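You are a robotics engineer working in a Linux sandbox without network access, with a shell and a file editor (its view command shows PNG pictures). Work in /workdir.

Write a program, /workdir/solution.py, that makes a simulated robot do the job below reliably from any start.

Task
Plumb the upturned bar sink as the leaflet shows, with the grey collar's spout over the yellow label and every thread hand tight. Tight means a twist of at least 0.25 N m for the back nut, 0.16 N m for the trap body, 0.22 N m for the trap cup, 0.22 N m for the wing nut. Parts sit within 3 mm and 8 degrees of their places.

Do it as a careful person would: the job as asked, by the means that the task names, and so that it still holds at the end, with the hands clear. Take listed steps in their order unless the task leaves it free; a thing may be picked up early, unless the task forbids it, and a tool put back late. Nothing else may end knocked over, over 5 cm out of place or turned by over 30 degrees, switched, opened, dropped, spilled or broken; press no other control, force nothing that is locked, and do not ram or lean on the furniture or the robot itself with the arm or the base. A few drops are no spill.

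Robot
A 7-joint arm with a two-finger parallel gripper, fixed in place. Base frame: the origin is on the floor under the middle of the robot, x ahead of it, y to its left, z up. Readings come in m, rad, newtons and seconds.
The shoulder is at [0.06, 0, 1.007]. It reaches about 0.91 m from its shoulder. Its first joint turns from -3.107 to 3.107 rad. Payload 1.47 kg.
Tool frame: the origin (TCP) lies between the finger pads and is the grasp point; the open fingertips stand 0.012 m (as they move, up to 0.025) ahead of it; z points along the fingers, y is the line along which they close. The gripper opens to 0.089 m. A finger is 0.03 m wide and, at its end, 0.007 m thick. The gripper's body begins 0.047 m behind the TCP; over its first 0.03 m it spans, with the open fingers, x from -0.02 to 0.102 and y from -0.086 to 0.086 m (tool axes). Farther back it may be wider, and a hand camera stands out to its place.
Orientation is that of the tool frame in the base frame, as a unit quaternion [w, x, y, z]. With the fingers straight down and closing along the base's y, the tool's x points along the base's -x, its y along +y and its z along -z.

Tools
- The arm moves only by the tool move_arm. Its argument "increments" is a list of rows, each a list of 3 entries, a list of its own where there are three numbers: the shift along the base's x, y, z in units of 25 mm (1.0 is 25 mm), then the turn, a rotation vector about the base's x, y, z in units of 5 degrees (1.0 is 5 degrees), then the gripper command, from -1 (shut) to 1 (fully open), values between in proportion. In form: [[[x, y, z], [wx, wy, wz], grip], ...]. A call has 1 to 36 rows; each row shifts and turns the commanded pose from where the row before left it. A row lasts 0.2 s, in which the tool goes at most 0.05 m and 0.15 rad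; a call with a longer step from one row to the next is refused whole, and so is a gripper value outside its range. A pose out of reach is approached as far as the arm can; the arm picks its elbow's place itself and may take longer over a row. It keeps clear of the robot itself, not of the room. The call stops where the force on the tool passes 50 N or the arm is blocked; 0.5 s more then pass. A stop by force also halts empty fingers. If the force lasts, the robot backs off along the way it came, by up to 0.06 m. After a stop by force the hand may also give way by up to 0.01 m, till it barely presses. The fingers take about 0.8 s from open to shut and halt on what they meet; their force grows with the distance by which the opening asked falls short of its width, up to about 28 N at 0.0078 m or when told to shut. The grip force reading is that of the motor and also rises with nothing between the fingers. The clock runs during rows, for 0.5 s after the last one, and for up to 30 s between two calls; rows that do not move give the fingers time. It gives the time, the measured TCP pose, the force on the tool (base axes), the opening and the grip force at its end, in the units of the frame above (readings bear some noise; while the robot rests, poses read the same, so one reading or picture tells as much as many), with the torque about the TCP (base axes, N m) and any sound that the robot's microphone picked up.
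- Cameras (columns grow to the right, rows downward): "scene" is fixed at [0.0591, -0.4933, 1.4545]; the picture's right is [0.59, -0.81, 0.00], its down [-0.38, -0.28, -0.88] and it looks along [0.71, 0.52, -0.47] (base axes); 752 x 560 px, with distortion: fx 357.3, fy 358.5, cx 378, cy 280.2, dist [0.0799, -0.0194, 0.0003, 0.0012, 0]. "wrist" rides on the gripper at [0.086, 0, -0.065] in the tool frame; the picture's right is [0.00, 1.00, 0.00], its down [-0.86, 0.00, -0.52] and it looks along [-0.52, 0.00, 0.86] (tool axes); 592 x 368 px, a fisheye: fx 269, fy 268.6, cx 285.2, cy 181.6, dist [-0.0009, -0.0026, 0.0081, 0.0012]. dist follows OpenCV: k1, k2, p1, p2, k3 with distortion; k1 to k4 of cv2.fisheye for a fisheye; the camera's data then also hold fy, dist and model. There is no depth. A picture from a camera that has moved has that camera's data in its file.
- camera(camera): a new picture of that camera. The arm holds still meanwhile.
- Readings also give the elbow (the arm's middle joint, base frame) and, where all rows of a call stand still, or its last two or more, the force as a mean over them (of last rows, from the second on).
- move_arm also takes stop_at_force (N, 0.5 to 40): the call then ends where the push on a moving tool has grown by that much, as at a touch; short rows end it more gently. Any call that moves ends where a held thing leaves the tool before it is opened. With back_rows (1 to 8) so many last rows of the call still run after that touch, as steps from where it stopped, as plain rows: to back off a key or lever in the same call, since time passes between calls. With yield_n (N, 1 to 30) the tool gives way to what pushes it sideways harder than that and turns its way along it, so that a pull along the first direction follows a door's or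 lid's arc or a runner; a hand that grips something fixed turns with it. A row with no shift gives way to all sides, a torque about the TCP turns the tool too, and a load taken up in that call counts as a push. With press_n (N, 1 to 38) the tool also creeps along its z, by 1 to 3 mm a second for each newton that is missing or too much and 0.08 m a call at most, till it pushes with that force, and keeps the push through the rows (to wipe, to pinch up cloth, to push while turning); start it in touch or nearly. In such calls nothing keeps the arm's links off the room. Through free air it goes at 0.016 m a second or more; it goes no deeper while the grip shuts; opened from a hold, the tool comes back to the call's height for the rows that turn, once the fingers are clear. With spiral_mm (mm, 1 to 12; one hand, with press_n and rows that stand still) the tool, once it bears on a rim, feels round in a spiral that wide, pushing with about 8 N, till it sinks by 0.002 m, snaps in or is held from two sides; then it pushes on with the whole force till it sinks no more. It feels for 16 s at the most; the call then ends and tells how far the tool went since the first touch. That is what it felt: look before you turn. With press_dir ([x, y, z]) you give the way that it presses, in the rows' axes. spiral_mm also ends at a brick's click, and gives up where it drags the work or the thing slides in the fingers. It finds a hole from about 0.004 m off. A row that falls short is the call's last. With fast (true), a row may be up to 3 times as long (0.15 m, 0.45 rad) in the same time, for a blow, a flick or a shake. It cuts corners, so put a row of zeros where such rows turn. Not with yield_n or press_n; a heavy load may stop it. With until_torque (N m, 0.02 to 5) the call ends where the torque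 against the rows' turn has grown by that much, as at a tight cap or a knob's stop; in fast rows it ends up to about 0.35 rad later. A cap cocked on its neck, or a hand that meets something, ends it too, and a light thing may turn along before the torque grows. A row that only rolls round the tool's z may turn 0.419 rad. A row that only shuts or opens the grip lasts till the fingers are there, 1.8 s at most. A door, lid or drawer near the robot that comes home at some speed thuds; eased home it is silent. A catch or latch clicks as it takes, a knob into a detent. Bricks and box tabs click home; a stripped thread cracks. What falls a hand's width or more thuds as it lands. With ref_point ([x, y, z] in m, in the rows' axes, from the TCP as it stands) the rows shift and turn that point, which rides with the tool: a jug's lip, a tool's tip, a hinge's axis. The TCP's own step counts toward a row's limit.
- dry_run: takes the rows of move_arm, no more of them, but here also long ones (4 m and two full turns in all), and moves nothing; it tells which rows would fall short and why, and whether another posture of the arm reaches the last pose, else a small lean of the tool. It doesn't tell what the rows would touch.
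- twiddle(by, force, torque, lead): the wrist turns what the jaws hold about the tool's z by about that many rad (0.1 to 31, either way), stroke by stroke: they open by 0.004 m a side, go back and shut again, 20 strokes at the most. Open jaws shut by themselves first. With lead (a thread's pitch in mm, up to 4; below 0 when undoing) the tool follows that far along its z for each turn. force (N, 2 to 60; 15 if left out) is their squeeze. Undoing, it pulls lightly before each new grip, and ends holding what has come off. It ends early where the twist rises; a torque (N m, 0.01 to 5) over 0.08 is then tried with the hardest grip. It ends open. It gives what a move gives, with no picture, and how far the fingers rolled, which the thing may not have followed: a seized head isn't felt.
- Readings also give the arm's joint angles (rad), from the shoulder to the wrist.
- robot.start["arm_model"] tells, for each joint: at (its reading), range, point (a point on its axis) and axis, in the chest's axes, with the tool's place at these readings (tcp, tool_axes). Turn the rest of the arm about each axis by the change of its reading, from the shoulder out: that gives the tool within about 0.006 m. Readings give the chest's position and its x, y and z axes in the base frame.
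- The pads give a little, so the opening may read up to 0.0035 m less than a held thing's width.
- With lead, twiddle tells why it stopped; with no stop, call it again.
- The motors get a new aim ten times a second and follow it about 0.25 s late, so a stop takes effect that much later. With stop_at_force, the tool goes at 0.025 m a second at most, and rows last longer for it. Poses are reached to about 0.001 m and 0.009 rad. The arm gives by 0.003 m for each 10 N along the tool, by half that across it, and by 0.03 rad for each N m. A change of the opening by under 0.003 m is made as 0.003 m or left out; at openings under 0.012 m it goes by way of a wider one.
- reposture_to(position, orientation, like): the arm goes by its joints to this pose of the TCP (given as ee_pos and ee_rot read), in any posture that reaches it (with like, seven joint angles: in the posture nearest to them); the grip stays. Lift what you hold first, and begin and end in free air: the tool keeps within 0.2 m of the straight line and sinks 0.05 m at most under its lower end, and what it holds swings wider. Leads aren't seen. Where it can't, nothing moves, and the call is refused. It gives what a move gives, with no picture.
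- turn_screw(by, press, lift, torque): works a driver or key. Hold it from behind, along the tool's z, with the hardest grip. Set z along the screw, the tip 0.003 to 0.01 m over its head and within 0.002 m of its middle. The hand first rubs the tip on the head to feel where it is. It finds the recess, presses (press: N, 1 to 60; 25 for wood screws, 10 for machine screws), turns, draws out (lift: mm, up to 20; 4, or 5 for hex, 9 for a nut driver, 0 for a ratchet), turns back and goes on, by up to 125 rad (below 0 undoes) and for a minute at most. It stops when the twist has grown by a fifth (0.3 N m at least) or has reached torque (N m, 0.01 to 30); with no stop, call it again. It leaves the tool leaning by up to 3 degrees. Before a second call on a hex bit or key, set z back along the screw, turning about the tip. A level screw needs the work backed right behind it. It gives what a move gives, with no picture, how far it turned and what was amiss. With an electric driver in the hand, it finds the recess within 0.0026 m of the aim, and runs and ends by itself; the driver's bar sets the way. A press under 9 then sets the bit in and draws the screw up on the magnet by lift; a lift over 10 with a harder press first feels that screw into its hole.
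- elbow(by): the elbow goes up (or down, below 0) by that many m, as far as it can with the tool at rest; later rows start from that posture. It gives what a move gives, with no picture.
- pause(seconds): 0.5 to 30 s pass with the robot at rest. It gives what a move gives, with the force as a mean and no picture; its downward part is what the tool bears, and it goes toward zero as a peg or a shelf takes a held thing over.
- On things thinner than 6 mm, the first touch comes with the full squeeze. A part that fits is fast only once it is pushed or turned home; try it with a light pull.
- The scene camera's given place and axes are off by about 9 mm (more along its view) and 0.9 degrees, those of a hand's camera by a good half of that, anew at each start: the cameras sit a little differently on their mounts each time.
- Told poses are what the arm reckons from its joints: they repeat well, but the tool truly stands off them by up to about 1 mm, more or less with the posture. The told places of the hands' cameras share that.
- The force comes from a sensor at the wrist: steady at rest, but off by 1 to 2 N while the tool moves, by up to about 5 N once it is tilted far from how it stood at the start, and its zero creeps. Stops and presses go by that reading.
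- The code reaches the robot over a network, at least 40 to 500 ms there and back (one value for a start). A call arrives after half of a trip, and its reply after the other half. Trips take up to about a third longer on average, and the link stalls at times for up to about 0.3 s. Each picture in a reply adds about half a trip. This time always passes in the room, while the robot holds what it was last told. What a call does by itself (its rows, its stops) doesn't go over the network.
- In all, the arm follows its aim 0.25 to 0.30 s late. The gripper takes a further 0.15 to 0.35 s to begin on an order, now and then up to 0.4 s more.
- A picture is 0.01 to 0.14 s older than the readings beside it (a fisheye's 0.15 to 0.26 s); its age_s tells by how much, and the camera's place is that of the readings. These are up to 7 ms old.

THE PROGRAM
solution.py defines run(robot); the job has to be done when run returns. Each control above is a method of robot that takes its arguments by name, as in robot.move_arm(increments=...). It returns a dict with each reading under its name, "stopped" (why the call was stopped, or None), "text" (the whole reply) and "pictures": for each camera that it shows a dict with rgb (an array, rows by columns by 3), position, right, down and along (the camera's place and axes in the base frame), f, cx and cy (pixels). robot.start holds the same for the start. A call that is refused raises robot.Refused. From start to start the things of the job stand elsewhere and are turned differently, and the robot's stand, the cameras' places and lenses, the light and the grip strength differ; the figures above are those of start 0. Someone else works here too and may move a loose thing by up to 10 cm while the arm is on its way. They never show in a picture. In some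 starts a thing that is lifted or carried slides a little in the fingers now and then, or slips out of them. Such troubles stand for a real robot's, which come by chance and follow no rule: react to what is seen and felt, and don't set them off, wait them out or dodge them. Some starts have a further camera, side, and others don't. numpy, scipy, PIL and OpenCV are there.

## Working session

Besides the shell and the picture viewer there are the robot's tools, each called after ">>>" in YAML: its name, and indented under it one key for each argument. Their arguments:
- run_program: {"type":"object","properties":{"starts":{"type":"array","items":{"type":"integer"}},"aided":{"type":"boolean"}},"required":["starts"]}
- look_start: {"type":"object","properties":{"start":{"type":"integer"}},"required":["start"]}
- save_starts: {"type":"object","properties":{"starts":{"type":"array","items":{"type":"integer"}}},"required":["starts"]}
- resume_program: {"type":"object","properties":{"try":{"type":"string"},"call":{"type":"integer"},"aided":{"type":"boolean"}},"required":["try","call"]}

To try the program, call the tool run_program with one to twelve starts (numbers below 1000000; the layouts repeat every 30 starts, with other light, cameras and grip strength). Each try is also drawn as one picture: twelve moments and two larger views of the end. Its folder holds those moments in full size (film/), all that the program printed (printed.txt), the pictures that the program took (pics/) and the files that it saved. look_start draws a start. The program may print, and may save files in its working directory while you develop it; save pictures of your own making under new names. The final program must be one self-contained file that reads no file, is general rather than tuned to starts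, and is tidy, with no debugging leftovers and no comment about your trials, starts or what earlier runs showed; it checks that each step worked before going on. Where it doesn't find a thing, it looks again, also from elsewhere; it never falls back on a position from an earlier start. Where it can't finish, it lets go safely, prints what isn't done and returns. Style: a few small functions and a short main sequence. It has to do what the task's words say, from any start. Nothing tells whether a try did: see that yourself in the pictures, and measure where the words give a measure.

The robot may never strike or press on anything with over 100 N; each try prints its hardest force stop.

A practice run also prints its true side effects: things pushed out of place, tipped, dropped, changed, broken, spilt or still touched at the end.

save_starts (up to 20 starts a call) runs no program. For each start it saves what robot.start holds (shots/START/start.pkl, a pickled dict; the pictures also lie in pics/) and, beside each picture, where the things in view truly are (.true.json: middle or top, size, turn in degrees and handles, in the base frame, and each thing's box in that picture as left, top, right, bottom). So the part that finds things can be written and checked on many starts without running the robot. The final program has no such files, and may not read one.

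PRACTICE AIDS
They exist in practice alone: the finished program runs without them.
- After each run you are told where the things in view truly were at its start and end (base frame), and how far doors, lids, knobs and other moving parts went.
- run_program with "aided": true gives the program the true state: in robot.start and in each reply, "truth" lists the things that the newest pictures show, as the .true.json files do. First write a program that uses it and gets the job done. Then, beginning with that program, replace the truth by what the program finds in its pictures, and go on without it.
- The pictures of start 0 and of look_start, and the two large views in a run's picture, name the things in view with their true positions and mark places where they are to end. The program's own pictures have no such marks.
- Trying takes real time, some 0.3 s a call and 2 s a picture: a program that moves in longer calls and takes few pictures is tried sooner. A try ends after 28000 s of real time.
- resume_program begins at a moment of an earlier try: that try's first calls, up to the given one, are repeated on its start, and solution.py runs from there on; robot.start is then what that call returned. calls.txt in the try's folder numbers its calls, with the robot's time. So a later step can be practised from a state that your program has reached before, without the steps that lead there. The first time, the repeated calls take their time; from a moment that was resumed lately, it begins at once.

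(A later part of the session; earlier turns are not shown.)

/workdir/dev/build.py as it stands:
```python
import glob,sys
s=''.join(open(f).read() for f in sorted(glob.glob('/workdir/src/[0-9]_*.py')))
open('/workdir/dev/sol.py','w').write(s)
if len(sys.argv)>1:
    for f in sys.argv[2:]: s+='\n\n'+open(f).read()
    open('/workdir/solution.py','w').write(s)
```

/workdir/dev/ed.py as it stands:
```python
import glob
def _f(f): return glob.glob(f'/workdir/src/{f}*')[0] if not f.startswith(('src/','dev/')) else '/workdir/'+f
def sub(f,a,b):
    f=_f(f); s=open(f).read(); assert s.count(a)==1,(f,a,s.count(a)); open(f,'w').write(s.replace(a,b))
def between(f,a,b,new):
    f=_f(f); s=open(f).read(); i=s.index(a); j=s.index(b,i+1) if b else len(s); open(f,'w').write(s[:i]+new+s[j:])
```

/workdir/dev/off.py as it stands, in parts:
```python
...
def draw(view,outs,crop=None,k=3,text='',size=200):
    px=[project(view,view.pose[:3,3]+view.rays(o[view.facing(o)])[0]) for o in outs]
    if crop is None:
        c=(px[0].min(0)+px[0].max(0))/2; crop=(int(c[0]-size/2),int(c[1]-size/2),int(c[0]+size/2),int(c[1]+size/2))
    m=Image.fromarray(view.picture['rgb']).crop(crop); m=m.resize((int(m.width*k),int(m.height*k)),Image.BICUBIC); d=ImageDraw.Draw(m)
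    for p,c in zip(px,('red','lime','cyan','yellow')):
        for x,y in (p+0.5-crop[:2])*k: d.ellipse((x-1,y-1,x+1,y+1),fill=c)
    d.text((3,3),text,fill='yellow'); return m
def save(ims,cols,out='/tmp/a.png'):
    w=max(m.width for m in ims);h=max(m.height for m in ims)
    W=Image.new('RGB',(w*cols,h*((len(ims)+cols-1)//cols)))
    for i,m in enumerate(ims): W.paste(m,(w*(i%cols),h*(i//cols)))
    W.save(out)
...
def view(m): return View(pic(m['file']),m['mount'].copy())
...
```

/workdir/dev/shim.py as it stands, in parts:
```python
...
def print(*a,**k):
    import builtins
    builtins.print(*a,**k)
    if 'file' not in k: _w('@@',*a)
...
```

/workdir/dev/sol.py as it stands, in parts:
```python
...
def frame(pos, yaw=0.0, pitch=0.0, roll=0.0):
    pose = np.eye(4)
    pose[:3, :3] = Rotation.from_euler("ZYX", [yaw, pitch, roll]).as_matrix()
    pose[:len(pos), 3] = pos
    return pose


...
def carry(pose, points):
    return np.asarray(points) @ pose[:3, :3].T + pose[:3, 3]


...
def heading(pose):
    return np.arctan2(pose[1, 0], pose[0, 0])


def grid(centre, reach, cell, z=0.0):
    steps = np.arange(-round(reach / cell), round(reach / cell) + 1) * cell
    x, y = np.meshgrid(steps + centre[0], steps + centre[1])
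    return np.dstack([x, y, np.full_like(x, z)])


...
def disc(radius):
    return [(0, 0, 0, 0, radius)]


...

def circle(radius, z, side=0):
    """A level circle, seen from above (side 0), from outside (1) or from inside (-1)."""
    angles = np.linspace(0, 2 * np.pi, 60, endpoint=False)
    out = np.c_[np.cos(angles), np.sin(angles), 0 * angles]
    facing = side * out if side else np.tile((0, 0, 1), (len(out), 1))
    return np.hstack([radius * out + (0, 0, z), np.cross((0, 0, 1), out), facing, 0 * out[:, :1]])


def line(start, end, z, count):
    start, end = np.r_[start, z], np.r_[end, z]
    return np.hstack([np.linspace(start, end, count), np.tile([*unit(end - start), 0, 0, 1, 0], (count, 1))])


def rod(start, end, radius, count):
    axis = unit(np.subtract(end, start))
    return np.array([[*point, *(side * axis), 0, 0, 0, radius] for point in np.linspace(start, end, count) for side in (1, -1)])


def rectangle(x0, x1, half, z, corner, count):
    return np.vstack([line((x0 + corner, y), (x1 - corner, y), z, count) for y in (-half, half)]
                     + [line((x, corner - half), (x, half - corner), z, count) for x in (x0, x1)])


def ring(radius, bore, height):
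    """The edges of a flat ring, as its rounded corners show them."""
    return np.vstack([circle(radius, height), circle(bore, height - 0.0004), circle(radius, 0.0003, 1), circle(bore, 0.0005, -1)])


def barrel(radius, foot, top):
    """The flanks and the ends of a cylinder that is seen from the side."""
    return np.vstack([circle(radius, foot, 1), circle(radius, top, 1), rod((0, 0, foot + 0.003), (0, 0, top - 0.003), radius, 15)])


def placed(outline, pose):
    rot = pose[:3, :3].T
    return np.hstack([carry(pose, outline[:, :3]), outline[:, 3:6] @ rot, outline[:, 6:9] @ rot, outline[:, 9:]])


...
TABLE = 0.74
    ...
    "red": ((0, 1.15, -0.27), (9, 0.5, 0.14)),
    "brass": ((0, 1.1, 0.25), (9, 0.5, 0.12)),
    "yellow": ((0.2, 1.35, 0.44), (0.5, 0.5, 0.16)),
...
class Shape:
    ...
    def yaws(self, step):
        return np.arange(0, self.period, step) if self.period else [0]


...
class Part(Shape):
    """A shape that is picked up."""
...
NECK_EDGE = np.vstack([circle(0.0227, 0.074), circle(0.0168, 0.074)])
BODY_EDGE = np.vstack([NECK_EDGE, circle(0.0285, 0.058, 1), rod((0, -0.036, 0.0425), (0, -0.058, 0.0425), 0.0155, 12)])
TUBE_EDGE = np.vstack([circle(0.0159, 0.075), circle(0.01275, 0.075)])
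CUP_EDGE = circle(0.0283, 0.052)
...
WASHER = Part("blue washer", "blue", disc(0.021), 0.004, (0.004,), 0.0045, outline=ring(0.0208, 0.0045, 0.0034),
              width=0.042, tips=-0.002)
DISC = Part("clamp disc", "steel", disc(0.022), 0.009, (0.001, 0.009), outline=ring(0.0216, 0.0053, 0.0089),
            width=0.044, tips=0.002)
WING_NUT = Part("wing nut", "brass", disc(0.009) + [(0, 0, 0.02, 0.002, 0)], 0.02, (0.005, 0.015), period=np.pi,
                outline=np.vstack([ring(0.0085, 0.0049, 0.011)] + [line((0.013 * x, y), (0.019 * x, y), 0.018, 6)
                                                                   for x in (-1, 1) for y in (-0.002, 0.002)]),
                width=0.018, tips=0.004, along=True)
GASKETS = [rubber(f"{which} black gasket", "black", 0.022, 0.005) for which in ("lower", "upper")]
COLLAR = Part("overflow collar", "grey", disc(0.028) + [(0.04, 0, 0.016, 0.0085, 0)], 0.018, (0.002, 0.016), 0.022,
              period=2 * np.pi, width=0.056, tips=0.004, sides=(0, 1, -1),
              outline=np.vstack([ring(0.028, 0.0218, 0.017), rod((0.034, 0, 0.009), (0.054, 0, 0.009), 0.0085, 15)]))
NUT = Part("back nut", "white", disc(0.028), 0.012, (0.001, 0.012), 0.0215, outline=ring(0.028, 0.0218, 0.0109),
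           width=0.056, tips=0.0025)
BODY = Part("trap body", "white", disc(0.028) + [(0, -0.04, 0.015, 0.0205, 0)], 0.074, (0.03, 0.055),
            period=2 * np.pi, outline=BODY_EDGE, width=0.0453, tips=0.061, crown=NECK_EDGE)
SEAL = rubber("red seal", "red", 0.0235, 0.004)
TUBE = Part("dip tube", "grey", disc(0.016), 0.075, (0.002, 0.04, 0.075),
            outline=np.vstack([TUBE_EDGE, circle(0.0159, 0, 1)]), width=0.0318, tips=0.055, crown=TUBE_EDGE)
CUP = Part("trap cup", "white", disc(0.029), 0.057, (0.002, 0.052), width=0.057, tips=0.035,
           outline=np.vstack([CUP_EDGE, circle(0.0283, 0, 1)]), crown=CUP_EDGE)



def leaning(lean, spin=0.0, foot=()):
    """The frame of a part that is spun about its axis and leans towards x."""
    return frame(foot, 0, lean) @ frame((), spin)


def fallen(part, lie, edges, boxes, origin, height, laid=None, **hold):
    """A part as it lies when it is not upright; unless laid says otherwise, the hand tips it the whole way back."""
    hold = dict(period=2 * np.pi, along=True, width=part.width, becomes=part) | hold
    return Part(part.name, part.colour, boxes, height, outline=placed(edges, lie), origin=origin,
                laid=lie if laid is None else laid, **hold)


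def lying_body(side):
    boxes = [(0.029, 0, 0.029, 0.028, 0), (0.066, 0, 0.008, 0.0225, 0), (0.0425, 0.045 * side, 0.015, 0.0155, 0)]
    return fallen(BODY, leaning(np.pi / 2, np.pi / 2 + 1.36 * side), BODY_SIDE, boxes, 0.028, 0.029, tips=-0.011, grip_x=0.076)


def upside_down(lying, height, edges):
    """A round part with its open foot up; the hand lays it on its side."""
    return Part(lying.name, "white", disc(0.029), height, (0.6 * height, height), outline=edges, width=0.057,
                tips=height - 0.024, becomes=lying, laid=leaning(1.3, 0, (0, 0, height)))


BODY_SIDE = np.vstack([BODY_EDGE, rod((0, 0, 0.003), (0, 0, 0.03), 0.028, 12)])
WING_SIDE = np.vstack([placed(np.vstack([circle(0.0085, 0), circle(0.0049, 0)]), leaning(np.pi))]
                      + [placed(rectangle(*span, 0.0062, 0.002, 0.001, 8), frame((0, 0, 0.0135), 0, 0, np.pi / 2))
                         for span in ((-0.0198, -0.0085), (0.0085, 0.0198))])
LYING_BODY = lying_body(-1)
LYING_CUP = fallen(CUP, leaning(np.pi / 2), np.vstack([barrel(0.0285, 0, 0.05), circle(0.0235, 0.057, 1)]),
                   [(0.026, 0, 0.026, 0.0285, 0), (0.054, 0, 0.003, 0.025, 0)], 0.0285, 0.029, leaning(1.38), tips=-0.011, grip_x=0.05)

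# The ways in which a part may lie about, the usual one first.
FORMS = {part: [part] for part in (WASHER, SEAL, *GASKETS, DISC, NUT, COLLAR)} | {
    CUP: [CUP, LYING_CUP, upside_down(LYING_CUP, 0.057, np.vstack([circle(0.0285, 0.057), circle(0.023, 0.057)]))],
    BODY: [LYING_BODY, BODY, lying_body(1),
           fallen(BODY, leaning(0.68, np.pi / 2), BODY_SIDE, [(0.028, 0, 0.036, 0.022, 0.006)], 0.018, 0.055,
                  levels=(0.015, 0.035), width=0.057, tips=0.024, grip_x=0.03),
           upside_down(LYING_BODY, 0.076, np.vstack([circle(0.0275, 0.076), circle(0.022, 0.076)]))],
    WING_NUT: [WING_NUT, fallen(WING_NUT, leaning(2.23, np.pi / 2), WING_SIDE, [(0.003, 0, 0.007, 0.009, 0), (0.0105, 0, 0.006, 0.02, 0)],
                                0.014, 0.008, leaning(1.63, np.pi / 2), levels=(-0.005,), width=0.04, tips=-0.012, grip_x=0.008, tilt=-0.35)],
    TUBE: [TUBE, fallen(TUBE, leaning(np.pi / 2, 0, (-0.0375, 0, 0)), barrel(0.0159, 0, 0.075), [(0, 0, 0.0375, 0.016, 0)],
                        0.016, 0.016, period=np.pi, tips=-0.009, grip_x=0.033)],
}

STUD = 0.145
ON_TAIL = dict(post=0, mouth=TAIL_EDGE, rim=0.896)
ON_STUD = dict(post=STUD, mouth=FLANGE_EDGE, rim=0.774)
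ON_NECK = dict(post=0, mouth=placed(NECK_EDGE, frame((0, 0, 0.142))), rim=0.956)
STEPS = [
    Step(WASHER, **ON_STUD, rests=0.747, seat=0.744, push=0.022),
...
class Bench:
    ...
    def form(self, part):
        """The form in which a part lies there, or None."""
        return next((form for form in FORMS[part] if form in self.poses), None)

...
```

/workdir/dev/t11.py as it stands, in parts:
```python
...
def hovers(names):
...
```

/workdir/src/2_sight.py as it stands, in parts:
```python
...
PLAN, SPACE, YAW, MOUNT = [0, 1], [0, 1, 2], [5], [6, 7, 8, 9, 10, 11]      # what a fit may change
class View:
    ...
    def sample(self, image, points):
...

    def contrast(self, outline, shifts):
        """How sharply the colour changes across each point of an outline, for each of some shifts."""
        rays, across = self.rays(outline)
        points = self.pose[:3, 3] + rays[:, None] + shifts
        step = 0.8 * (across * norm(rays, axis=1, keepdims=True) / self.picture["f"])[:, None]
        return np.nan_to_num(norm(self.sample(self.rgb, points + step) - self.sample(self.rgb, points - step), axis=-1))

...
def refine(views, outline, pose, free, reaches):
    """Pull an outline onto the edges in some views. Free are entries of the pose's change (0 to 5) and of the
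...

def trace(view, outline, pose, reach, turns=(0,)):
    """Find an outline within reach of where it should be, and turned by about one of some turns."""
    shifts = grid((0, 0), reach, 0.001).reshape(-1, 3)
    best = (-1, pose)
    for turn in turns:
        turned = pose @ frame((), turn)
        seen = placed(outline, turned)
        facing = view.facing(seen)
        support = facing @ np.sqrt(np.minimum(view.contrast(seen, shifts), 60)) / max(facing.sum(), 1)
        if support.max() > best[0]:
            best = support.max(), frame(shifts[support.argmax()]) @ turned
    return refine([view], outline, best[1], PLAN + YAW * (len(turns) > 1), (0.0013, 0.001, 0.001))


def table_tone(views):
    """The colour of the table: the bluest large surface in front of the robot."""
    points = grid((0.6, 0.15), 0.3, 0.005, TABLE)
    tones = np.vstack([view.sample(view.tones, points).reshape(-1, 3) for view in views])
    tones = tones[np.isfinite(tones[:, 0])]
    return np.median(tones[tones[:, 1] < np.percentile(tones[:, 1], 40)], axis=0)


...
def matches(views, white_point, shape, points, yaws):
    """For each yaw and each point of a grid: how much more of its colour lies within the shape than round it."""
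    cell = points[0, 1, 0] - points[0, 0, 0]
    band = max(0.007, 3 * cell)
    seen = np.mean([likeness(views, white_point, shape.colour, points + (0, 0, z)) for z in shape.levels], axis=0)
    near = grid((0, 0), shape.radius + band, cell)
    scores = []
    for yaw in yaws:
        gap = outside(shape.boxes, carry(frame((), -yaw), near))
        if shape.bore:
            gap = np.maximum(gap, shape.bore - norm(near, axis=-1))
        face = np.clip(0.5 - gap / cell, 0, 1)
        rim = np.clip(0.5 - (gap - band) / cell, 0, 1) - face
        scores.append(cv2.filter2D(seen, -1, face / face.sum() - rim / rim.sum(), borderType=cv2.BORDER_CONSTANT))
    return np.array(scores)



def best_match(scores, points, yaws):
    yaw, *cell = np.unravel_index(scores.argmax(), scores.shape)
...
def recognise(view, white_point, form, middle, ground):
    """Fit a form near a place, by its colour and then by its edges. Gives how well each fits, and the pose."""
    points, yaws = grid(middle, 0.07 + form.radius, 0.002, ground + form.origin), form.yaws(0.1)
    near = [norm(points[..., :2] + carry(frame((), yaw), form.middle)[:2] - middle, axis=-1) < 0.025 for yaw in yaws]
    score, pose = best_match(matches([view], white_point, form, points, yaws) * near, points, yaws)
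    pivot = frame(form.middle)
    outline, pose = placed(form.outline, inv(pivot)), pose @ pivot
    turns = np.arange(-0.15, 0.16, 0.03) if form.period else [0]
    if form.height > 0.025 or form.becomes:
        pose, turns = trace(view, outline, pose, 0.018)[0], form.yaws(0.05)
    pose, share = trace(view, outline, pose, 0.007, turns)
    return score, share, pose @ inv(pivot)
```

```bash
cd /workdir/dev; cat > /tmp/p.py <<'E'
from ed import *
between('1_','def circle(','def line(','''UP, DOWN, OUT, IN = (0, 1), (0, -1), (1, 0), (-1, 0)


def circle(radius, z, side=UP):
    """A level circle that is seen from one side."""
    angles = np.linspace(0, 2 * np.pi, 60, endpoint=False)
    out = np.c_[np.cos(angles), np.sin(angles), 0 * angles]
    return np.hstack([radius * out + (0, 0, z), np.cross((0, 0, 1), out), side[0] * out + (0, 0, side[1]), 0 * out[:, :1]])


''')
sub('1_',"circle(radius, 0.0003, 1), circle(bore, 0.0005, -1)])","circle(radius, 0.0003, OUT), circle(bore, 0.0005, IN)])")
between('1_','def barrel(','def placed(','''def flanks(radius, foot, top):
    return rod((0, 0, foot + 0.002), (0, 0, top - 0.002), radius, round((top - foot) / 0.003))


def pipe_end(radius, bore, z, side):
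    return np.vstack([circle(radius, z, OUT), circle(radius, z, side), circle(bore, z, side)])


''')
sub('1_',"circle(0.0285, 0.058, 1), rod(","circle(0.0285, 0.058, OUT), rod(")
sub('1_',"circle(0.0159, 0, 1)]), width","circle(0.0159, 0, OUT)]), width")
sub('1_',"circle(0.0283, 0, 1)]), crown=CUP_EDGE)\n\n","circle(0.0283, 0, OUT)]), crown=CUP_EDGE)\n")
sub('1_','"brass": ((0, 1.1, 0.25), (9, 0.5, 0.12)),','"brass": ((0, 1.35, 0.34), (9, 0.85, 0.24)),')
between('1_','def lying_body(','STUD = ','''def lying_body(side):
    boxes = [(0.029, 0, 0.029, 0.028, 0), (0.066, 0, 0.008, 0.0225, 0), (0.0425, 0.045 * side, 0.015, 0.0155, 0)]
    return fallen(BODY, leaning(np.pi / 2, np.pi / 2 + 1.36 * side), WHOLE_BODY, boxes, 0.028, 0.029, tips=-0.011, grip_x=0.076)


def upside_down(lying, lie, edges, height, **hold):
    """A round part with its open foot up; the hand lays it on its side."""
    return Part(lying.name, "white", disc(0.029), height, (0.6 * height, height), outline=placed(edges, lie), width=0.057,
                tips=height - 0.026, becomes=lying, laid=lie @ inv(lying.laid), **hold)


WHOLE_BODY = np.vstack([pipe_end(0.0227, 0.0168, 0.074, UP), flanks(0.0227, 0.06, 0.074), circle(0.0283, 0.058, OUT),
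                        flanks(0.028, 0, 0.058), pipe_end(0.028, 0.022, 0, DOWN),
                        placed(np.vstack([flanks(0.0155, 0.032, 0.0605), circle(0.0155, 0.0605, OUT)]), frame((0, 0, 0.0425), 0, 0, np.pi / 2))])
WHOLE_CUP = np.vstack([circle(0.025, 0.057, OUT), flanks(0.0285, 0, 0.051), pipe_end(0.0285, 0.023, 0, DOWN)])
WHOLE_TUBE = np.vstack([pipe_end(0.0159, 0.01275, 0.075, UP), flanks(0.0159, 0, 0.075), pipe_end(0.0159, 0.01275, 0, DOWN)])
WHOLE_WING_NUT = np.vstack([pipe_end(0.0085, 0.0049, 0, DOWN)]
                           + [placed(rectangle(*span, 0.0062, 0.002, 0.001, 8), frame((0, 0, 0.0135), 0, 0, np.pi / 2))
                              for span in ((-0.0198, -0.0085), (0.0085, 0.0198))])
LYING_BODY = lying_body(-1)
LYING_CUP = fallen(CUP, leaning(np.pi / 2), WHOLE_CUP, [(0.026, 0, 0.026, 0.0285, 0), (0.054, 0, 0.003, 0.025, 0)], 0.0285, 0.029,
                   leaning(1.38), tips=-0.011, grip_x=0.05)

# The ways in which a part may lie about, the usual one first.
FORMS = {part: [part] for part in (WASHER, SEAL, *GASKETS, DISC, NUT, COLLAR)} | {
    CUP: [CUP, LYING_CUP, upside_down(LYING_CUP, leaning(np.pi, 0, (0, 0, 0.057)), WHOLE_CUP, 0.057)],
    BODY: [LYING_BODY, BODY, lying_body(1),
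           fallen(BODY, leaning(0.68, np.pi / 2), WHOLE_BODY, [(0.028, 0, 0.036, 0.022, 0.006)], 0.018, 0.055,
                  levels=(0.015, 0.035), width=0.057, tips=0.024, grip_x=0.03),
           upside_down(LYING_BODY, leaning(2.72, np.pi / 2, (-0.01, 0, 0.077)), WHOLE_BODY, 0.077, period=2 * np.pi)],
    WING_NUT: [WING_NUT, fallen(WING_NUT, leaning(2.23, np.pi / 2), WHOLE_WING_NUT, [(0.003, 0, 0.007, 0.009, 0), (0.0105, 0, 0.006, 0.02, 0)],
                                0.014, 0.008, leaning(1.63, np.pi / 2), levels=(-0.005,), width=0.04, tips=-0.012, grip_x=0.008, tilt=-0.35)],
    TUBE: [TUBE, fallen(TUBE, leaning(np.pi / 2, 0, (-0.0375, 0, 0)), WHOLE_TUBE, [(0, 0, 0.0375, 0.016, 0)],
                        0.016, 0.016, period=np.pi, tips=-0.009, grip_x=0.033)],
}

''')
sub('2_','''    def contrast(self, outline, shifts):
        """How sharply the colour changes across each point of an outline, for each of some shifts."""''','''    def contrast(self, outline, shifts, pixels=0.8):
        """How much the colour changes within some pixels across each point of an outline, for each of some shifts."""''')
sub('2_',"step = 0.8 * (across","step = pixels * (across")
between('2_','def trace(','def table_tone','''def sweep(view, outline, pose, reach, turns, cell=0.001, pixels=0.8):
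    """Of the poses within reach and turned by one of some turns, the one that lays an outline on the most contrast."""
    shifts = grid((0, 0), reach, cell).reshape(-1, 3)
    best = (-1, pose)
    for turn in turns:
        turned = pose @ frame((), turn)
        seen = placed(outline, turned)
        facing = view.facing(seen)
        if facing.any():
            support = np.sqrt(np.minimum(view.contrast(seen[facing], shifts, pixels), 60)).mean(0)
            best = max(best, (support.max(), frame(shifts[support.argmax()]) @ turned), key=lambda option: option[0])
    return best[1]


def trace(view, outline, pose, reach, turns=(0,)):
    """Find an outline within reach of where it should be, and turned by about one of some turns."""
    return refine([view], outline, sweep(view, outline, pose, reach, turns), PLAN + YAW * (len(turns) > 1), (0.0013, 0.001, 0.001))


''')
sub('2_','''    return np.array(scores)



''','''    return np.array(scores)


''')
sub('2_','''    turns = np.arange(-0.15, 0.16, 0.03) if form.period else [0]
    if form.height > 0.025 or form.becomes:
        pose, turns = trace(view, outline, pose, 0.018)[0], form.yaws(0.05)
    pose, share = trace(view, outline, pose, 0.007, turns)
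''','''    if form.height > 0.025 or form.becomes:
        pose = sweep(view, outline, pose, 0.024, yaws, 0.002, 2.5)
    pose, share = trace(view, outline, pose, 0.007, np.arange(-0.15, 0.16, 0.03) if form.period else [0])
''')
E
PYTHONPATH=. python3 /tmp/p.py; cd ..; python3 dev/build.py; cd dev; cat > t12.py <<'E'
from t11 import *
import time
ims=[]
for r,m,t in hovers([sys.argv[1]]):
    v=view(m); part=next(p for p in FORMS if p.name==t['name']); t0=time.time()
    o=[recognise(v,m['white'],fo,np.array(t['centre'][:2])+(0.004,-0.004),TABLE) for fo in FORMS[part]]
    i=int(np.argmax([x[1]*min(x[0],0.3) for x in o])); fo=FORMS[part][i]
    print(r[-3:],m['n'],t['tilt'],t['yaw'],'->',i,' '.join(f'{x[0]:.2f}/{x[1]:.2f}' for x in o),np.round(1000*(carry(o[i][2],fo.middle)[:2]-t['centre'][:2])),round(np.degrees(heading(o[i][2]))),f'{time.time()-t0:.1f}s',flush=True)
    h=int(sys.argv[2]); ims.append(draw(v,[placed(fo.outline,o[i][2])],k=130/h,size=2*h,text=f"{r[-3:]} {m['n']} {i}"))
save(ims,6,f'/tmp/a{sys.argv[1].split()[-1]}.png')
E
python3 t12.py "trap body" 110 > /tmp/o1 & python3 t12.py "trap cup" 85; python3 t12.py "wing nut" 45; wait; cat /tmp/o1
```

```text
151 708 0 150.0 -> 0 0.54/0.77 0.59/0.33 0.62/0.20 [ 1. -0.] 0 0.7s
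151 738 0 74.0 -> 0 0.51/0.61 0.58/0.33 0.60/0.19 [1. 0.] 0 0.7s
rt2 169 90 93.0 -> 1 0.54/0.23 0.67/0.46 0.58/0.18 [2. 1.] 3 0.6s
rt2 177 90 93.0 -> 1 0.55/0.29 0.67/0.37 0.58/0.20 [ 4. -1.] 179 0.7s
rt2 183 90 93.0 -> 1 0.49/0.28 0.77/0.48 0.64/0.18 [ 2. -0.] -178 0.5s
rt3 130 90 69.0 -> 1 0.47/0.32 0.70/0.50 0.58/0.24 [ 2. -0.] 159 0.7s
rt3 134 90 69.0 -> 1 0.49/0.23 0.58/0.49 0.59/0.14 [ 2. -0.] 160 0.6s
rt4 179 90 -176.0 -> 1 0.43/0.29 0.51/0.44 0.47/0.12 [ 1. -2.] 95 0.7s
rt5 160 167 126.0 -> 0 0.26/0.45 0.30/0.26 0.25/0.28 [-6. -3.] 0 0.6s
rt5 164 167 126.0 -> 1 0.22/0.36 0.36/0.35 0.21/0.26 [-1. -1.] 68 0.6s
rt5 168 167 126.0 -> 2 0.18/0.45 0.23/0.29 0.19/0.48 [ 0. -6.] 0 0.5s
rt6 144 89 52.0 -> 1 0.42/0.32 0.56/0.54 0.46/0.19 [ 1. -2.] 141 0.7s
rt6 152 89 52.0 -> 1 0.45/0.30 0.60/0.67 0.54/0.17 [ 2. -1.] 141 0.7s
rt6 158 89 52.0 -> 1 0.43/0.30 0.66/0.49 0.55/0.24 [ 1. -3.] 141 0.6s
rt9 192 90 -59.0 -> 1 0.54/0.22 0.66/0.44 0.56/0.20 [2. 2.] -149 0.7s
rt9 200 90 -59.0 -> 1 0.55/0.28 0.62/0.50 0.58/0.19 [5. 2.] -144 0.7s
rt9 207 90 -59.0 -> 1 0.49/0.37 0.73/0.50 0.62/0.18 [3. 1.] -149 0.6s
t10 131 0 167.0 -> 0 0.61/0.73 0.64/0.30 0.67/0.20 [ 0. -0.] 0 0.7s
t10 135 0 167.0 -> 0 0.60/0.75 0.62/0.25 0.67/0.21 [0. 0.] 0 0.7s
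t12 189 180 -57.0 -> 2 0.22/0.36 0.20/0.24 0.23/0.62 [ 1. -0.] 0 0.7s
t12 193 180 -57.0 -> 2 0.26/0.39 0.26/0.33 0.28/0.66 [0. 0.] 0 0.7s
151 112 0 82.0 -> 0 0.56/0.70 0.42/0.54 [ 0. -0.] 79 0.7s
120 128 0 23.0 -> 0 0.56/0.68 0.41/0.29 [1. 1.] 21 0.8s
121 132 0 82.0 -> 0 0.61/0.66 0.43/0.62 [-0.  1.] 81 0.8s
124 106 0 115.0 -> 1 0.59/0.58 0.41/0.65 [-0. -1.] -82 0.8s
124 131 0 -61.0 -> 0 0.56/0.73 0.43/0.37 [0. 0.] 116 0.8s
132 141 0 147.0 -> 1 0.61/0.52 0.43/0.54 [-1. -0.] -38 0.8s
132 170 0 -77.0 -> 0 0.60/0.71 0.43/0.56 [0. 0.] 102 0.9s
rt2 187 128 68.0 -> 1 0.46/0.39 0.53/0.72 [-3.  2.] -20 0.8s
rt2 191 128 68.0 -> 1 0.53/0.39 0.62/0.65 [-4.  1.] -24 0.8s
rt3 138 128 -24.0 -> 1 0.59/0.41 0.70/0.62 [3. 9.] 89 0.8s
rt3 142 128 -24.0 -> 1 0.58/0.46 0.69/0.62 [5. 8.] 34 0.8s
rt6 162 128 128.0 -> 1 0.53/0.32 0.63/0.61 [-7.  2.] 21 0.8s
rt6 166 128 128.0 -> 1 0.49/0.31 0.62/0.59 [-1. -6.] 54 0.8s
rt9 212 128 -79.0 -> 1 0.53/0.28 0.65/0.48 [-4.  6.] -5 0.8s
rt9 216 128 -79.0 -> 1 0.51/0.26 0.67/0.50 [-3. -1.] 14 0.8s
t10 139 128 -58.0 -> 1 0.57/0.39 0.71/0.69 [7. 6.] 58 0.8s
t10 143 128 -58.0 -> 1 0.58/0.47 0.71/0.51 [9. 4.] 1 0.8s
t12 197 128 146.0 -> 1 0.57/0.41 0.69/0.64 [5. 7.] 72 0.8s
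t12 201 128 146.0 -> 1 0.60/0.51 0.71/0.70 [3. 3.] -118 0.8s
151 537 90 -93.0 -> 0 0.49/0.56 0.35/0.28 0.43/0.46 0.39/0.24 0.30/0.23 [-6. 17.] -5 5.7s
151 563 0 -111.0 -> 1 0.45/0.27 0.47/0.74 0.46/0.25 0.43/0.23 0.37/0.18 [-14.   5.] 69 5.3s
120 449 90 11.0 -> 0 0.70/0.66 0.55/0.24 0.64/0.50 0.64/0.22 0.52/0.19 [-13. -11.] 100 5.2s
120 480 90 0.0 -> 0 0.55/0.53 0.45/0.23 0.47/0.44 0.54/0.20 0.38/0.17 [-16.  -8.] 87 6.2s
120 507 0 -138.0 -> 1 0.45/0.23 0.48/0.73 0.46/0.20 0.43/0.27 0.39/0.21 [-9. 12.] 41 5.6s
121 479 90 -93.0 -> 0 0.54/0.62 0.38/0.22 0.47/0.50 0.45/0.21 0.33/0.21 [-8. 18.] -5 6.5s
121 545 0 -114.0 -> 1 0.45/0.13 0.48/0.74 0.45/0.19 0.41/0.21 0.40/0.20 [-15.   7.] 67 5.7s
124 501 90 178.0 -> 0 0.56/0.50 0.41/0.24 0.49/0.40 0.48/0.24 0.34/0.23 [16.  8.] -94 6.3s
132 510 90 -71.0 -> 0 0.55/0.53 0.45/0.22 0.46/0.46 0.51/0.17 0.37/0.21 [-13.  14.] 17 6.0s
132 539 39 -119.0 -> 3 0.39/0.27 0.40/0.28 0.39/0.24 0.33/0.57 0.29/0.23 [-7.  4.] -35 6.2s
132 546 90 -163.0 -> 2 0.52/0.49 0.50/0.26 0.51/0.66 0.53/0.22 0.38/0.16 [-18.   3.] -72 6.2s
132 572 90 -163.0 -> 2 0.53/0.45 0.45/0.27 0.58/0.55 0.56/0.15 0.41/0.23 [-18.   4.] -73 6.7s
132 598 90 -163.0 -> 2 0.53/0.48 0.45/0.23 0.58/0.58 0.56/0.18 0.40/0.19 [-18.   4.] -73 6.1s
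rt3 147 92 -2.0 -> 0 0.49/0.52 0.47/0.24 0.49/0.50 0.40/0.23 0.30/0.23 [-18.  -5.] 80 5.9s
rt3 153 92 -2.0 -> 2 0.53/0.40 0.45/0.25 0.46/0.46 0.40/0.21 0.34/0.12 [-16.  -6.] 82 5.7s
rt3 158 92 -2.0 -> 0 0.56/0.58 0.52/0.28 0.51/0.56 0.45/0.24 0.31/0.26 [-17.  -5.] 81 5.8s
rt5 172 156 -81.0 -> 4 0.51/0.25 0.56/0.32 0.52/0.21 0.52/0.31 0.54/0.39 [8. 1.] 8 5.6s
rt5 176 156 -81.0 -> 4 0.50/0.25 0.52/0.25 0.49/0.27 0.48/0.32 0.49/0.41 [8. 1.] 9 5.7s
rt6 170 90 -82.0 -> 0 0.65/0.65 0.53/0.17 0.57/0.39 0.63/0.22 0.41/0.20 [-10.  15.] 7 6.4s
rt6 174 90 -82.0 -> 0 0.68/0.57 0.56/0.28 0.61/0.33 0.69/0.20 0.48/0.15 [-11.  15.] 7 5.8s
t10 147 90 -24.0 -> 0 0.61/0.68 0.50/0.22 0.50/0.54 0.48/0.21 0.35/0.20 [-18.  -0.] 64 6.4s
t10 151 90 -24.0 -> 0 0.65/0.49 0.54/0.28 0.60/0.27 0.59/0.20 0.46/0.18 [-18.   0.] 64 5.6s
t12 205 90 -134.0 -> 0 0.65/0.47 0.48/0.22 0.56/0.43 0.62/0.15 0.47/0.25 [ 6. 17.] -45 6.1s
t12 209 90 -134.0 -> 0 0.63/0.66 0.50/0.26 0.58/0.40 0.64/0.20 0.43/0.17 [ 5. 17.] -45 5.7s
```

View /tmp/abody.png

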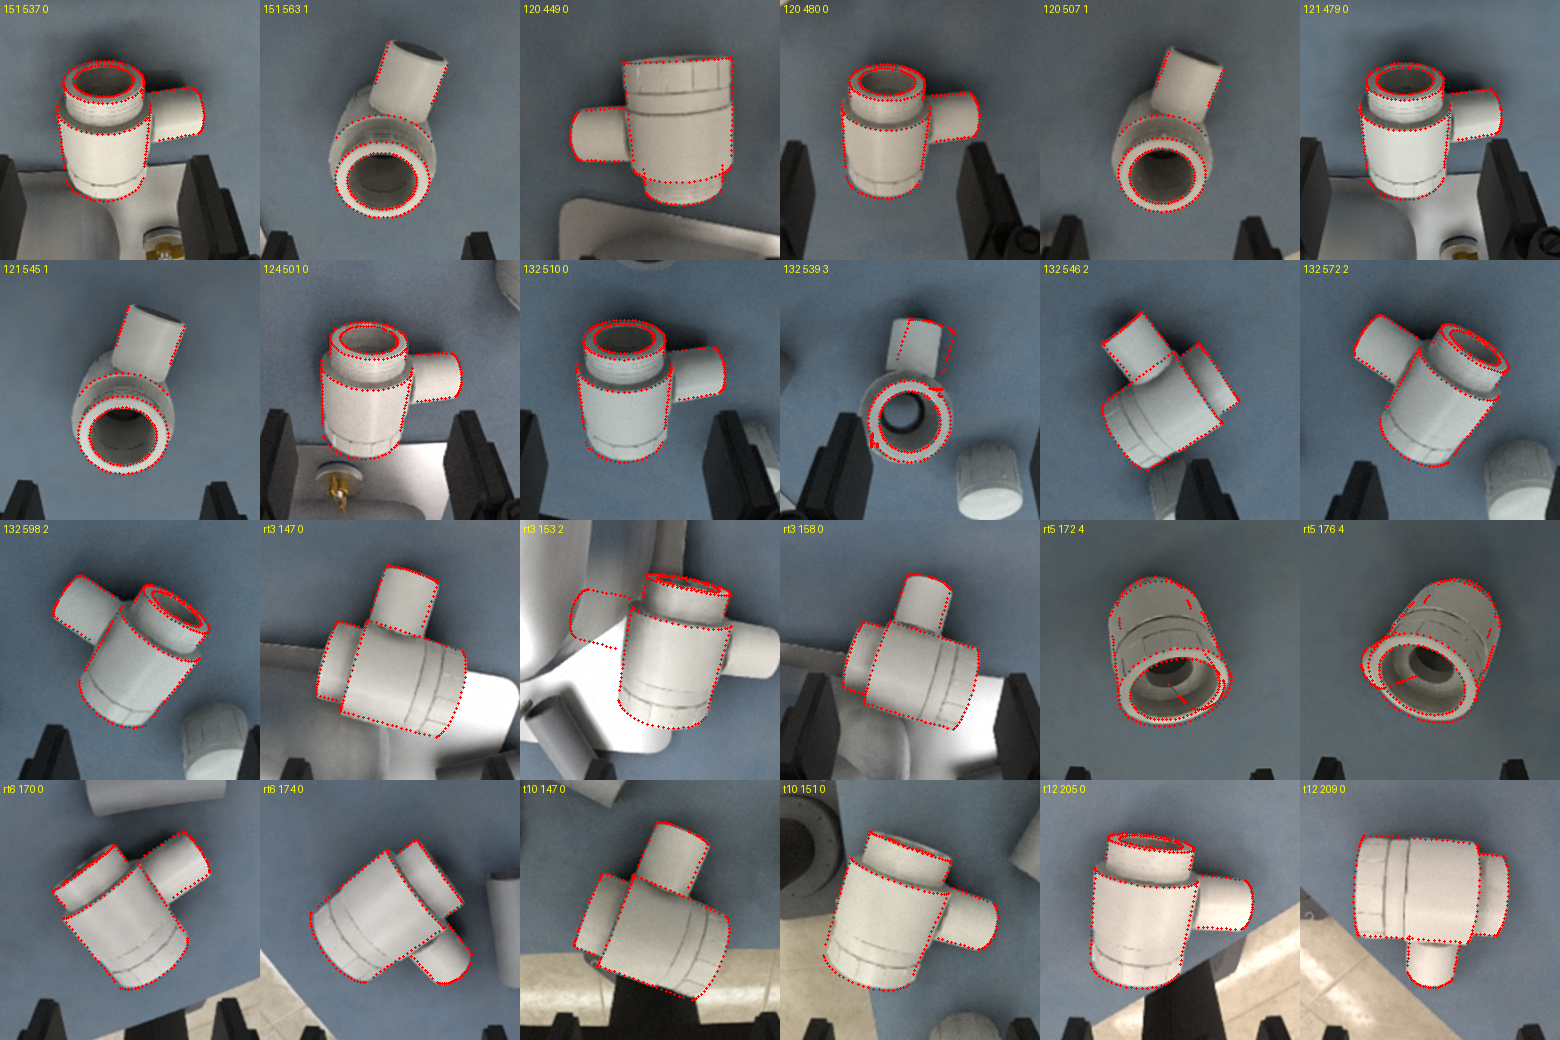

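View /tmp/anut.png

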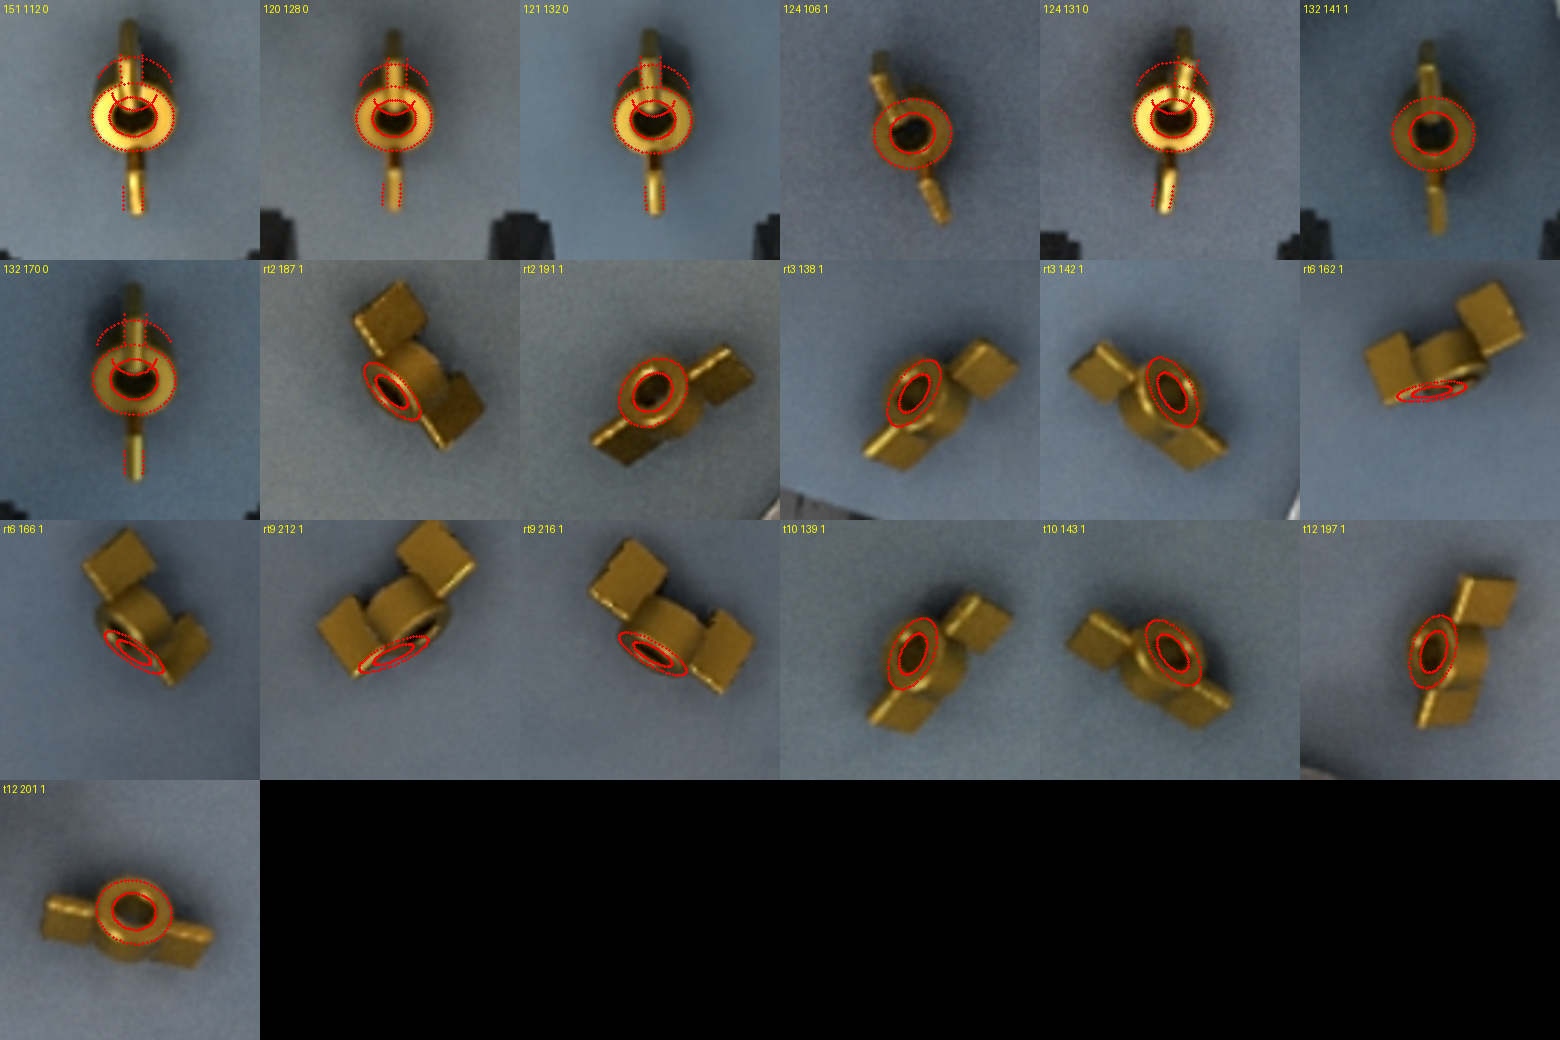

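```bash
cd /workdir/dev; cat > /tmp/q.py <<'E'
from t11 import *
ims=[]
for r,m,t in hovers(['wing nut']):
    if t['tilt']<100 or (r[-3:],m['n']) not in (('rt2',187),('rt6',162),('rt6',166),('rt9',212),('rt9',216)): continue
    v=view(m); y=np.radians(t['yaw']-90); 
    P=frame((*t['centre'][:2],TABLE+0.014),y)@frame((-0.0075,0,0))@leaning(2.23,np.pi/2)
    xs,zs=np.meshgrid(np.arange(-250,250)*1e-4,np.arange(270,-80,-1)*1e-4)
    a=v.sample(v.rgb,carry(P,np.dstack([xs,0*xs+0.002,zs])))
    im=Image.fromarray(np.uint8(np.clip(np.nan_to_num(a)*1.5,0,255))); d=ImageDraw.Draw(im)
    for k in range(0,500,50): d.line((k,0,k,350),fill=(255,0,0) if k==250 else (0,90,0)); d.line((0,k+20,500,k+20),fill=(255,0,0) if k==250 else (0,90,0))
    ims.append(im); print(t, carry(P,(0,0.002,0))-carry(P,(0,0,0)))
save(ims,3)
E
PYTHONPATH=. python3 /tmp/q.py
```

```text
Traceback (most recent call last):
  File "/tmp/q.py", line 1, in <module>
    from t11 import *
  File "/workdir/dev/t11.py", line 1, in <module>
    from off import *
  File "/workdir/dev/off.py", line 4, in <module>
    from sol import *
  File "/workdir/dev/sol.py", line 8, in <module>
    import cv2
ModuleNotFoundError: No module named 'cv2'
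```

View /tmp/a.png

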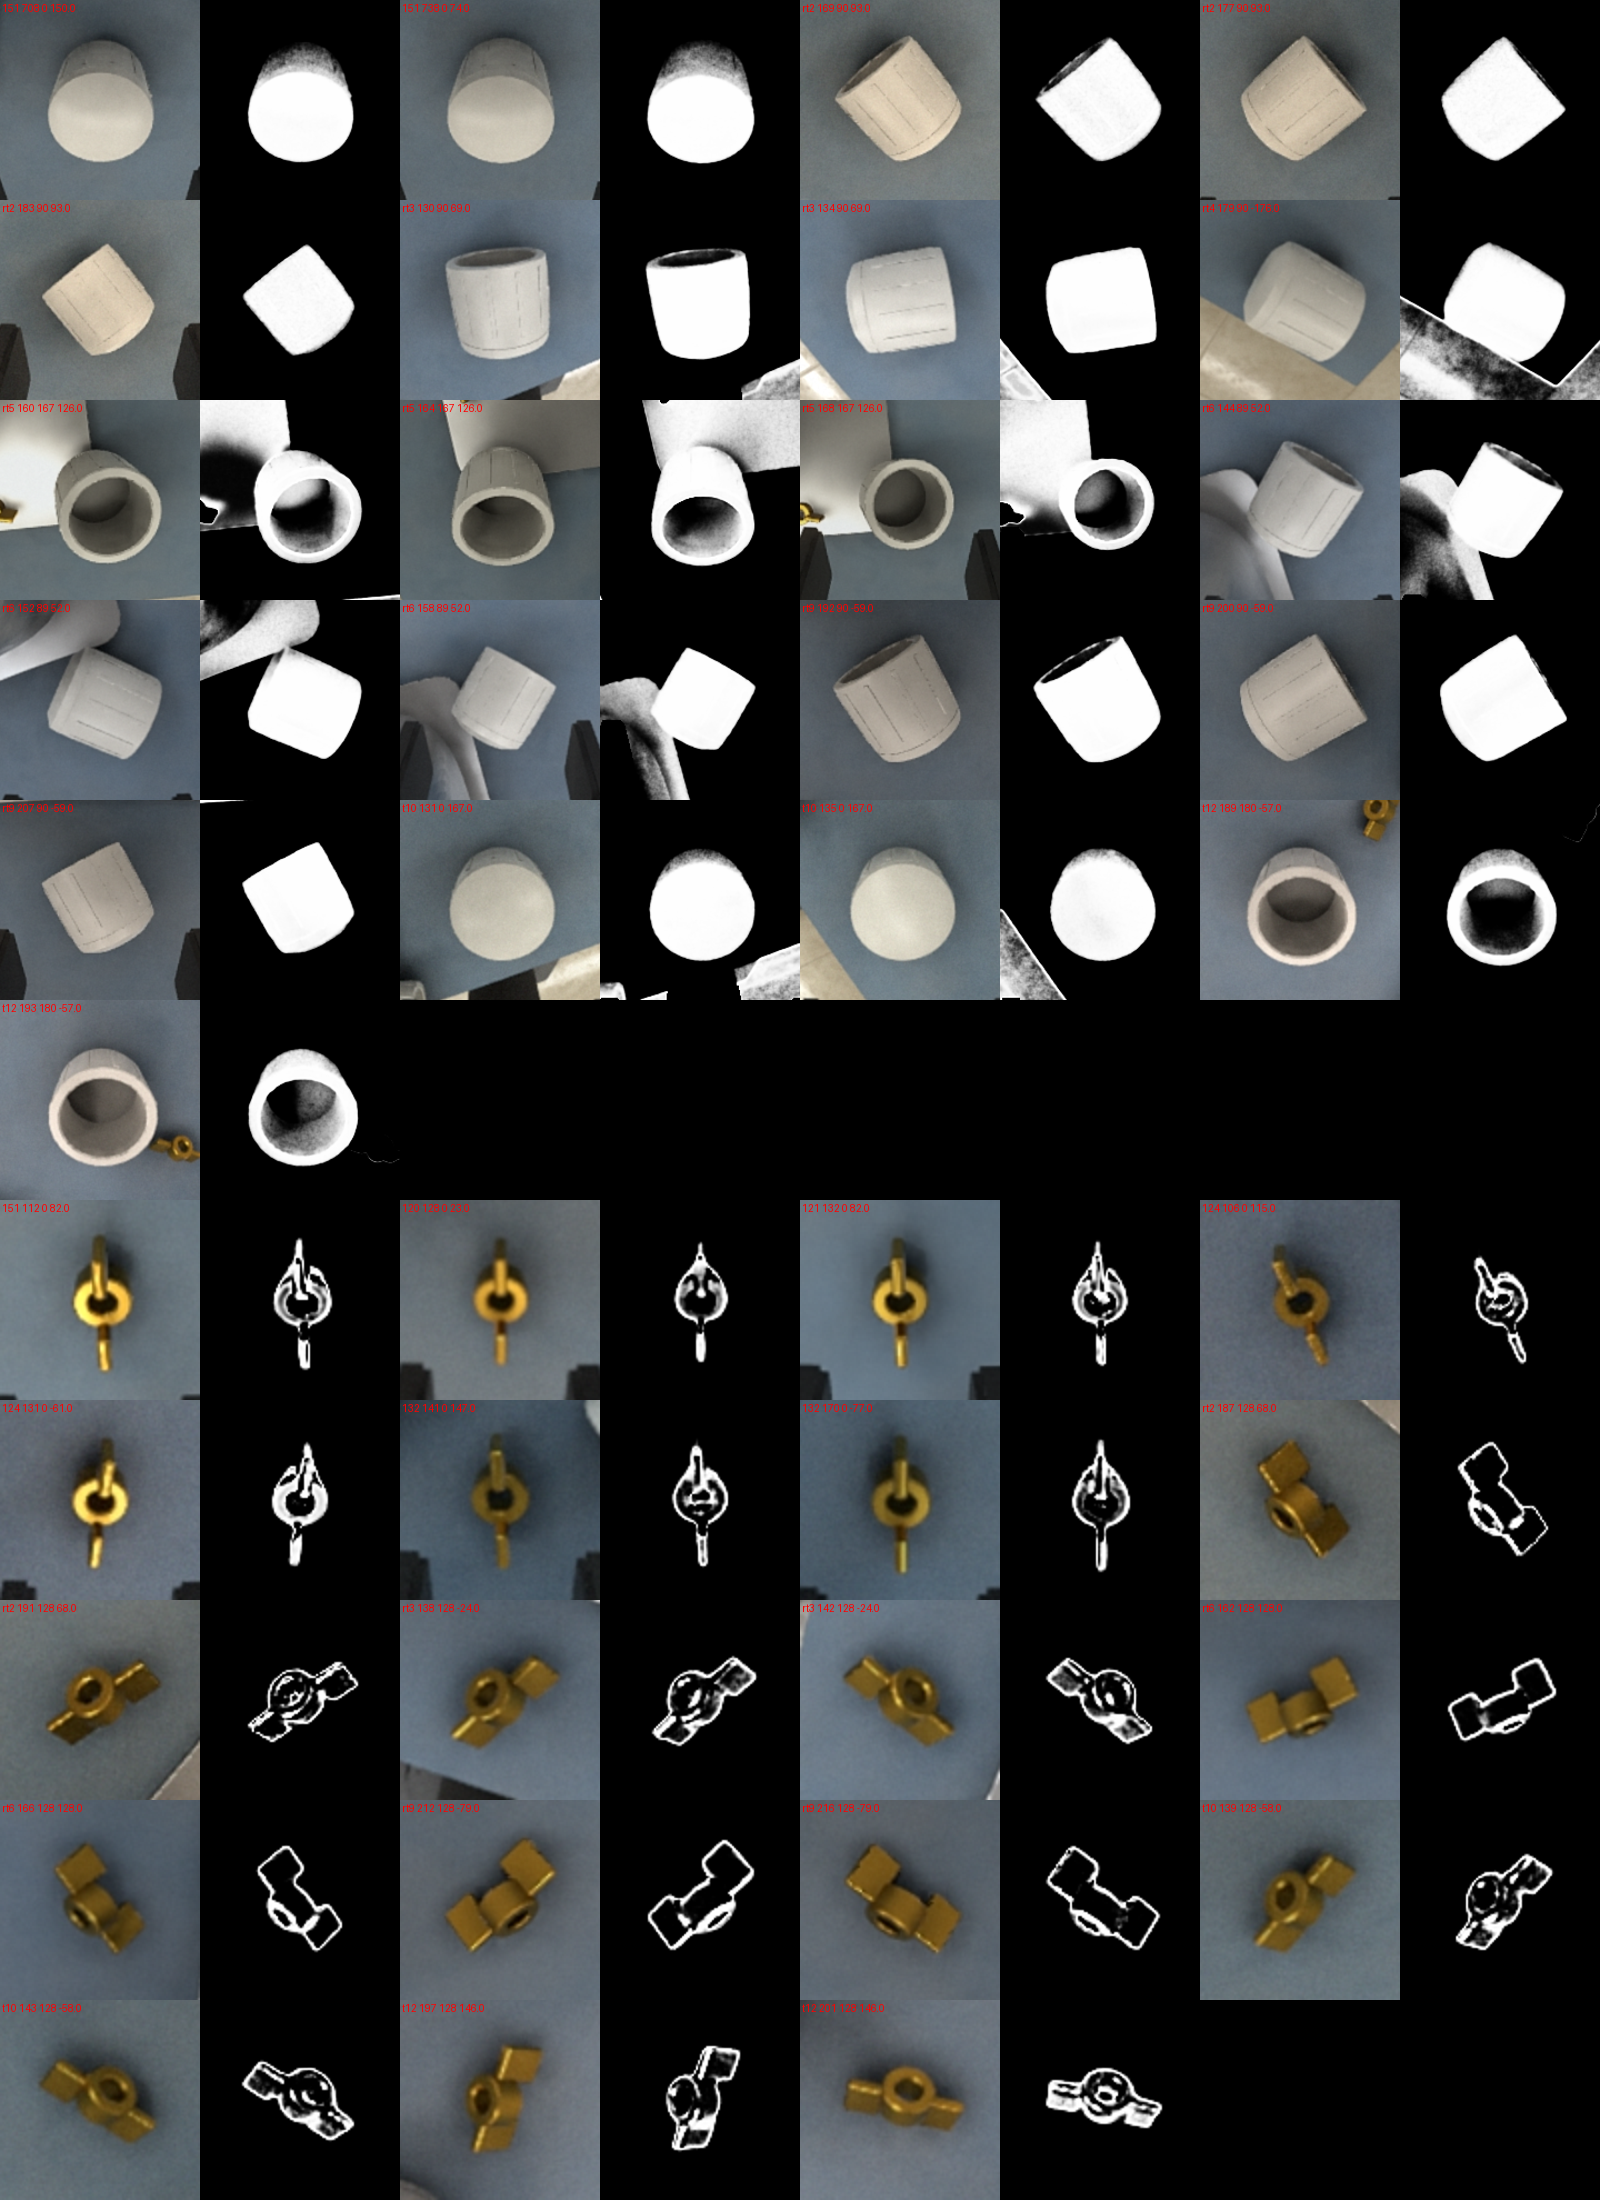

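```bash
cd /workdir/dev; cp /tmp/q.py q.py; python3 q.py
```

```text
{'name': 'wing nut', 'centre': [0.353, 0.21, 0.748], 'size': [0.04, 0.018, 0.02], 'yaw': 68.0, 'tilt': 128, 'foot_top_z': [0.734, 0.761]} [ 0.00113578 -0.00045888  0.00158096]
{'name': 'wing nut', 'centre': [0.46, 0.07, 0.748], 'size': [0.04, 0.018, 0.02], 'yaw': 128.0, 'tilt': 128, 'foot_top_z': [0.734, 0.761]} [0.00096529 0.00075417 0.00158096]
{'name': 'wing nut', 'centre': [0.46, 0.07, 0.748], 'size': [0.04, 0.018, 0.02], 'yaw': 128.0, 'tilt': 128, 'foot_top_z': [0.734, 0.761]} [0.00096529 0.00075417 0.00158096]
{'name': 'wing nut', 'centre': [0.409, -0.242, 0.748], 'size': [0.04, 0.018, 0.02], 'yaw': -79.0, 'tilt': 128, 'foot_top_z': [0.734, 0.761]} [-0.00120247 -0.00023374  0.00158096]
{'name': 'wing nut', 'centre': [0.409, -0.242, 0.748], 'size': [0.04, 0.018, 0.02], 'yaw': -79.0, 'tilt': 128, 'foot_top_z': [0.734, 0.761]} [-0.00120247 -0.00023374  0.00158096]
```

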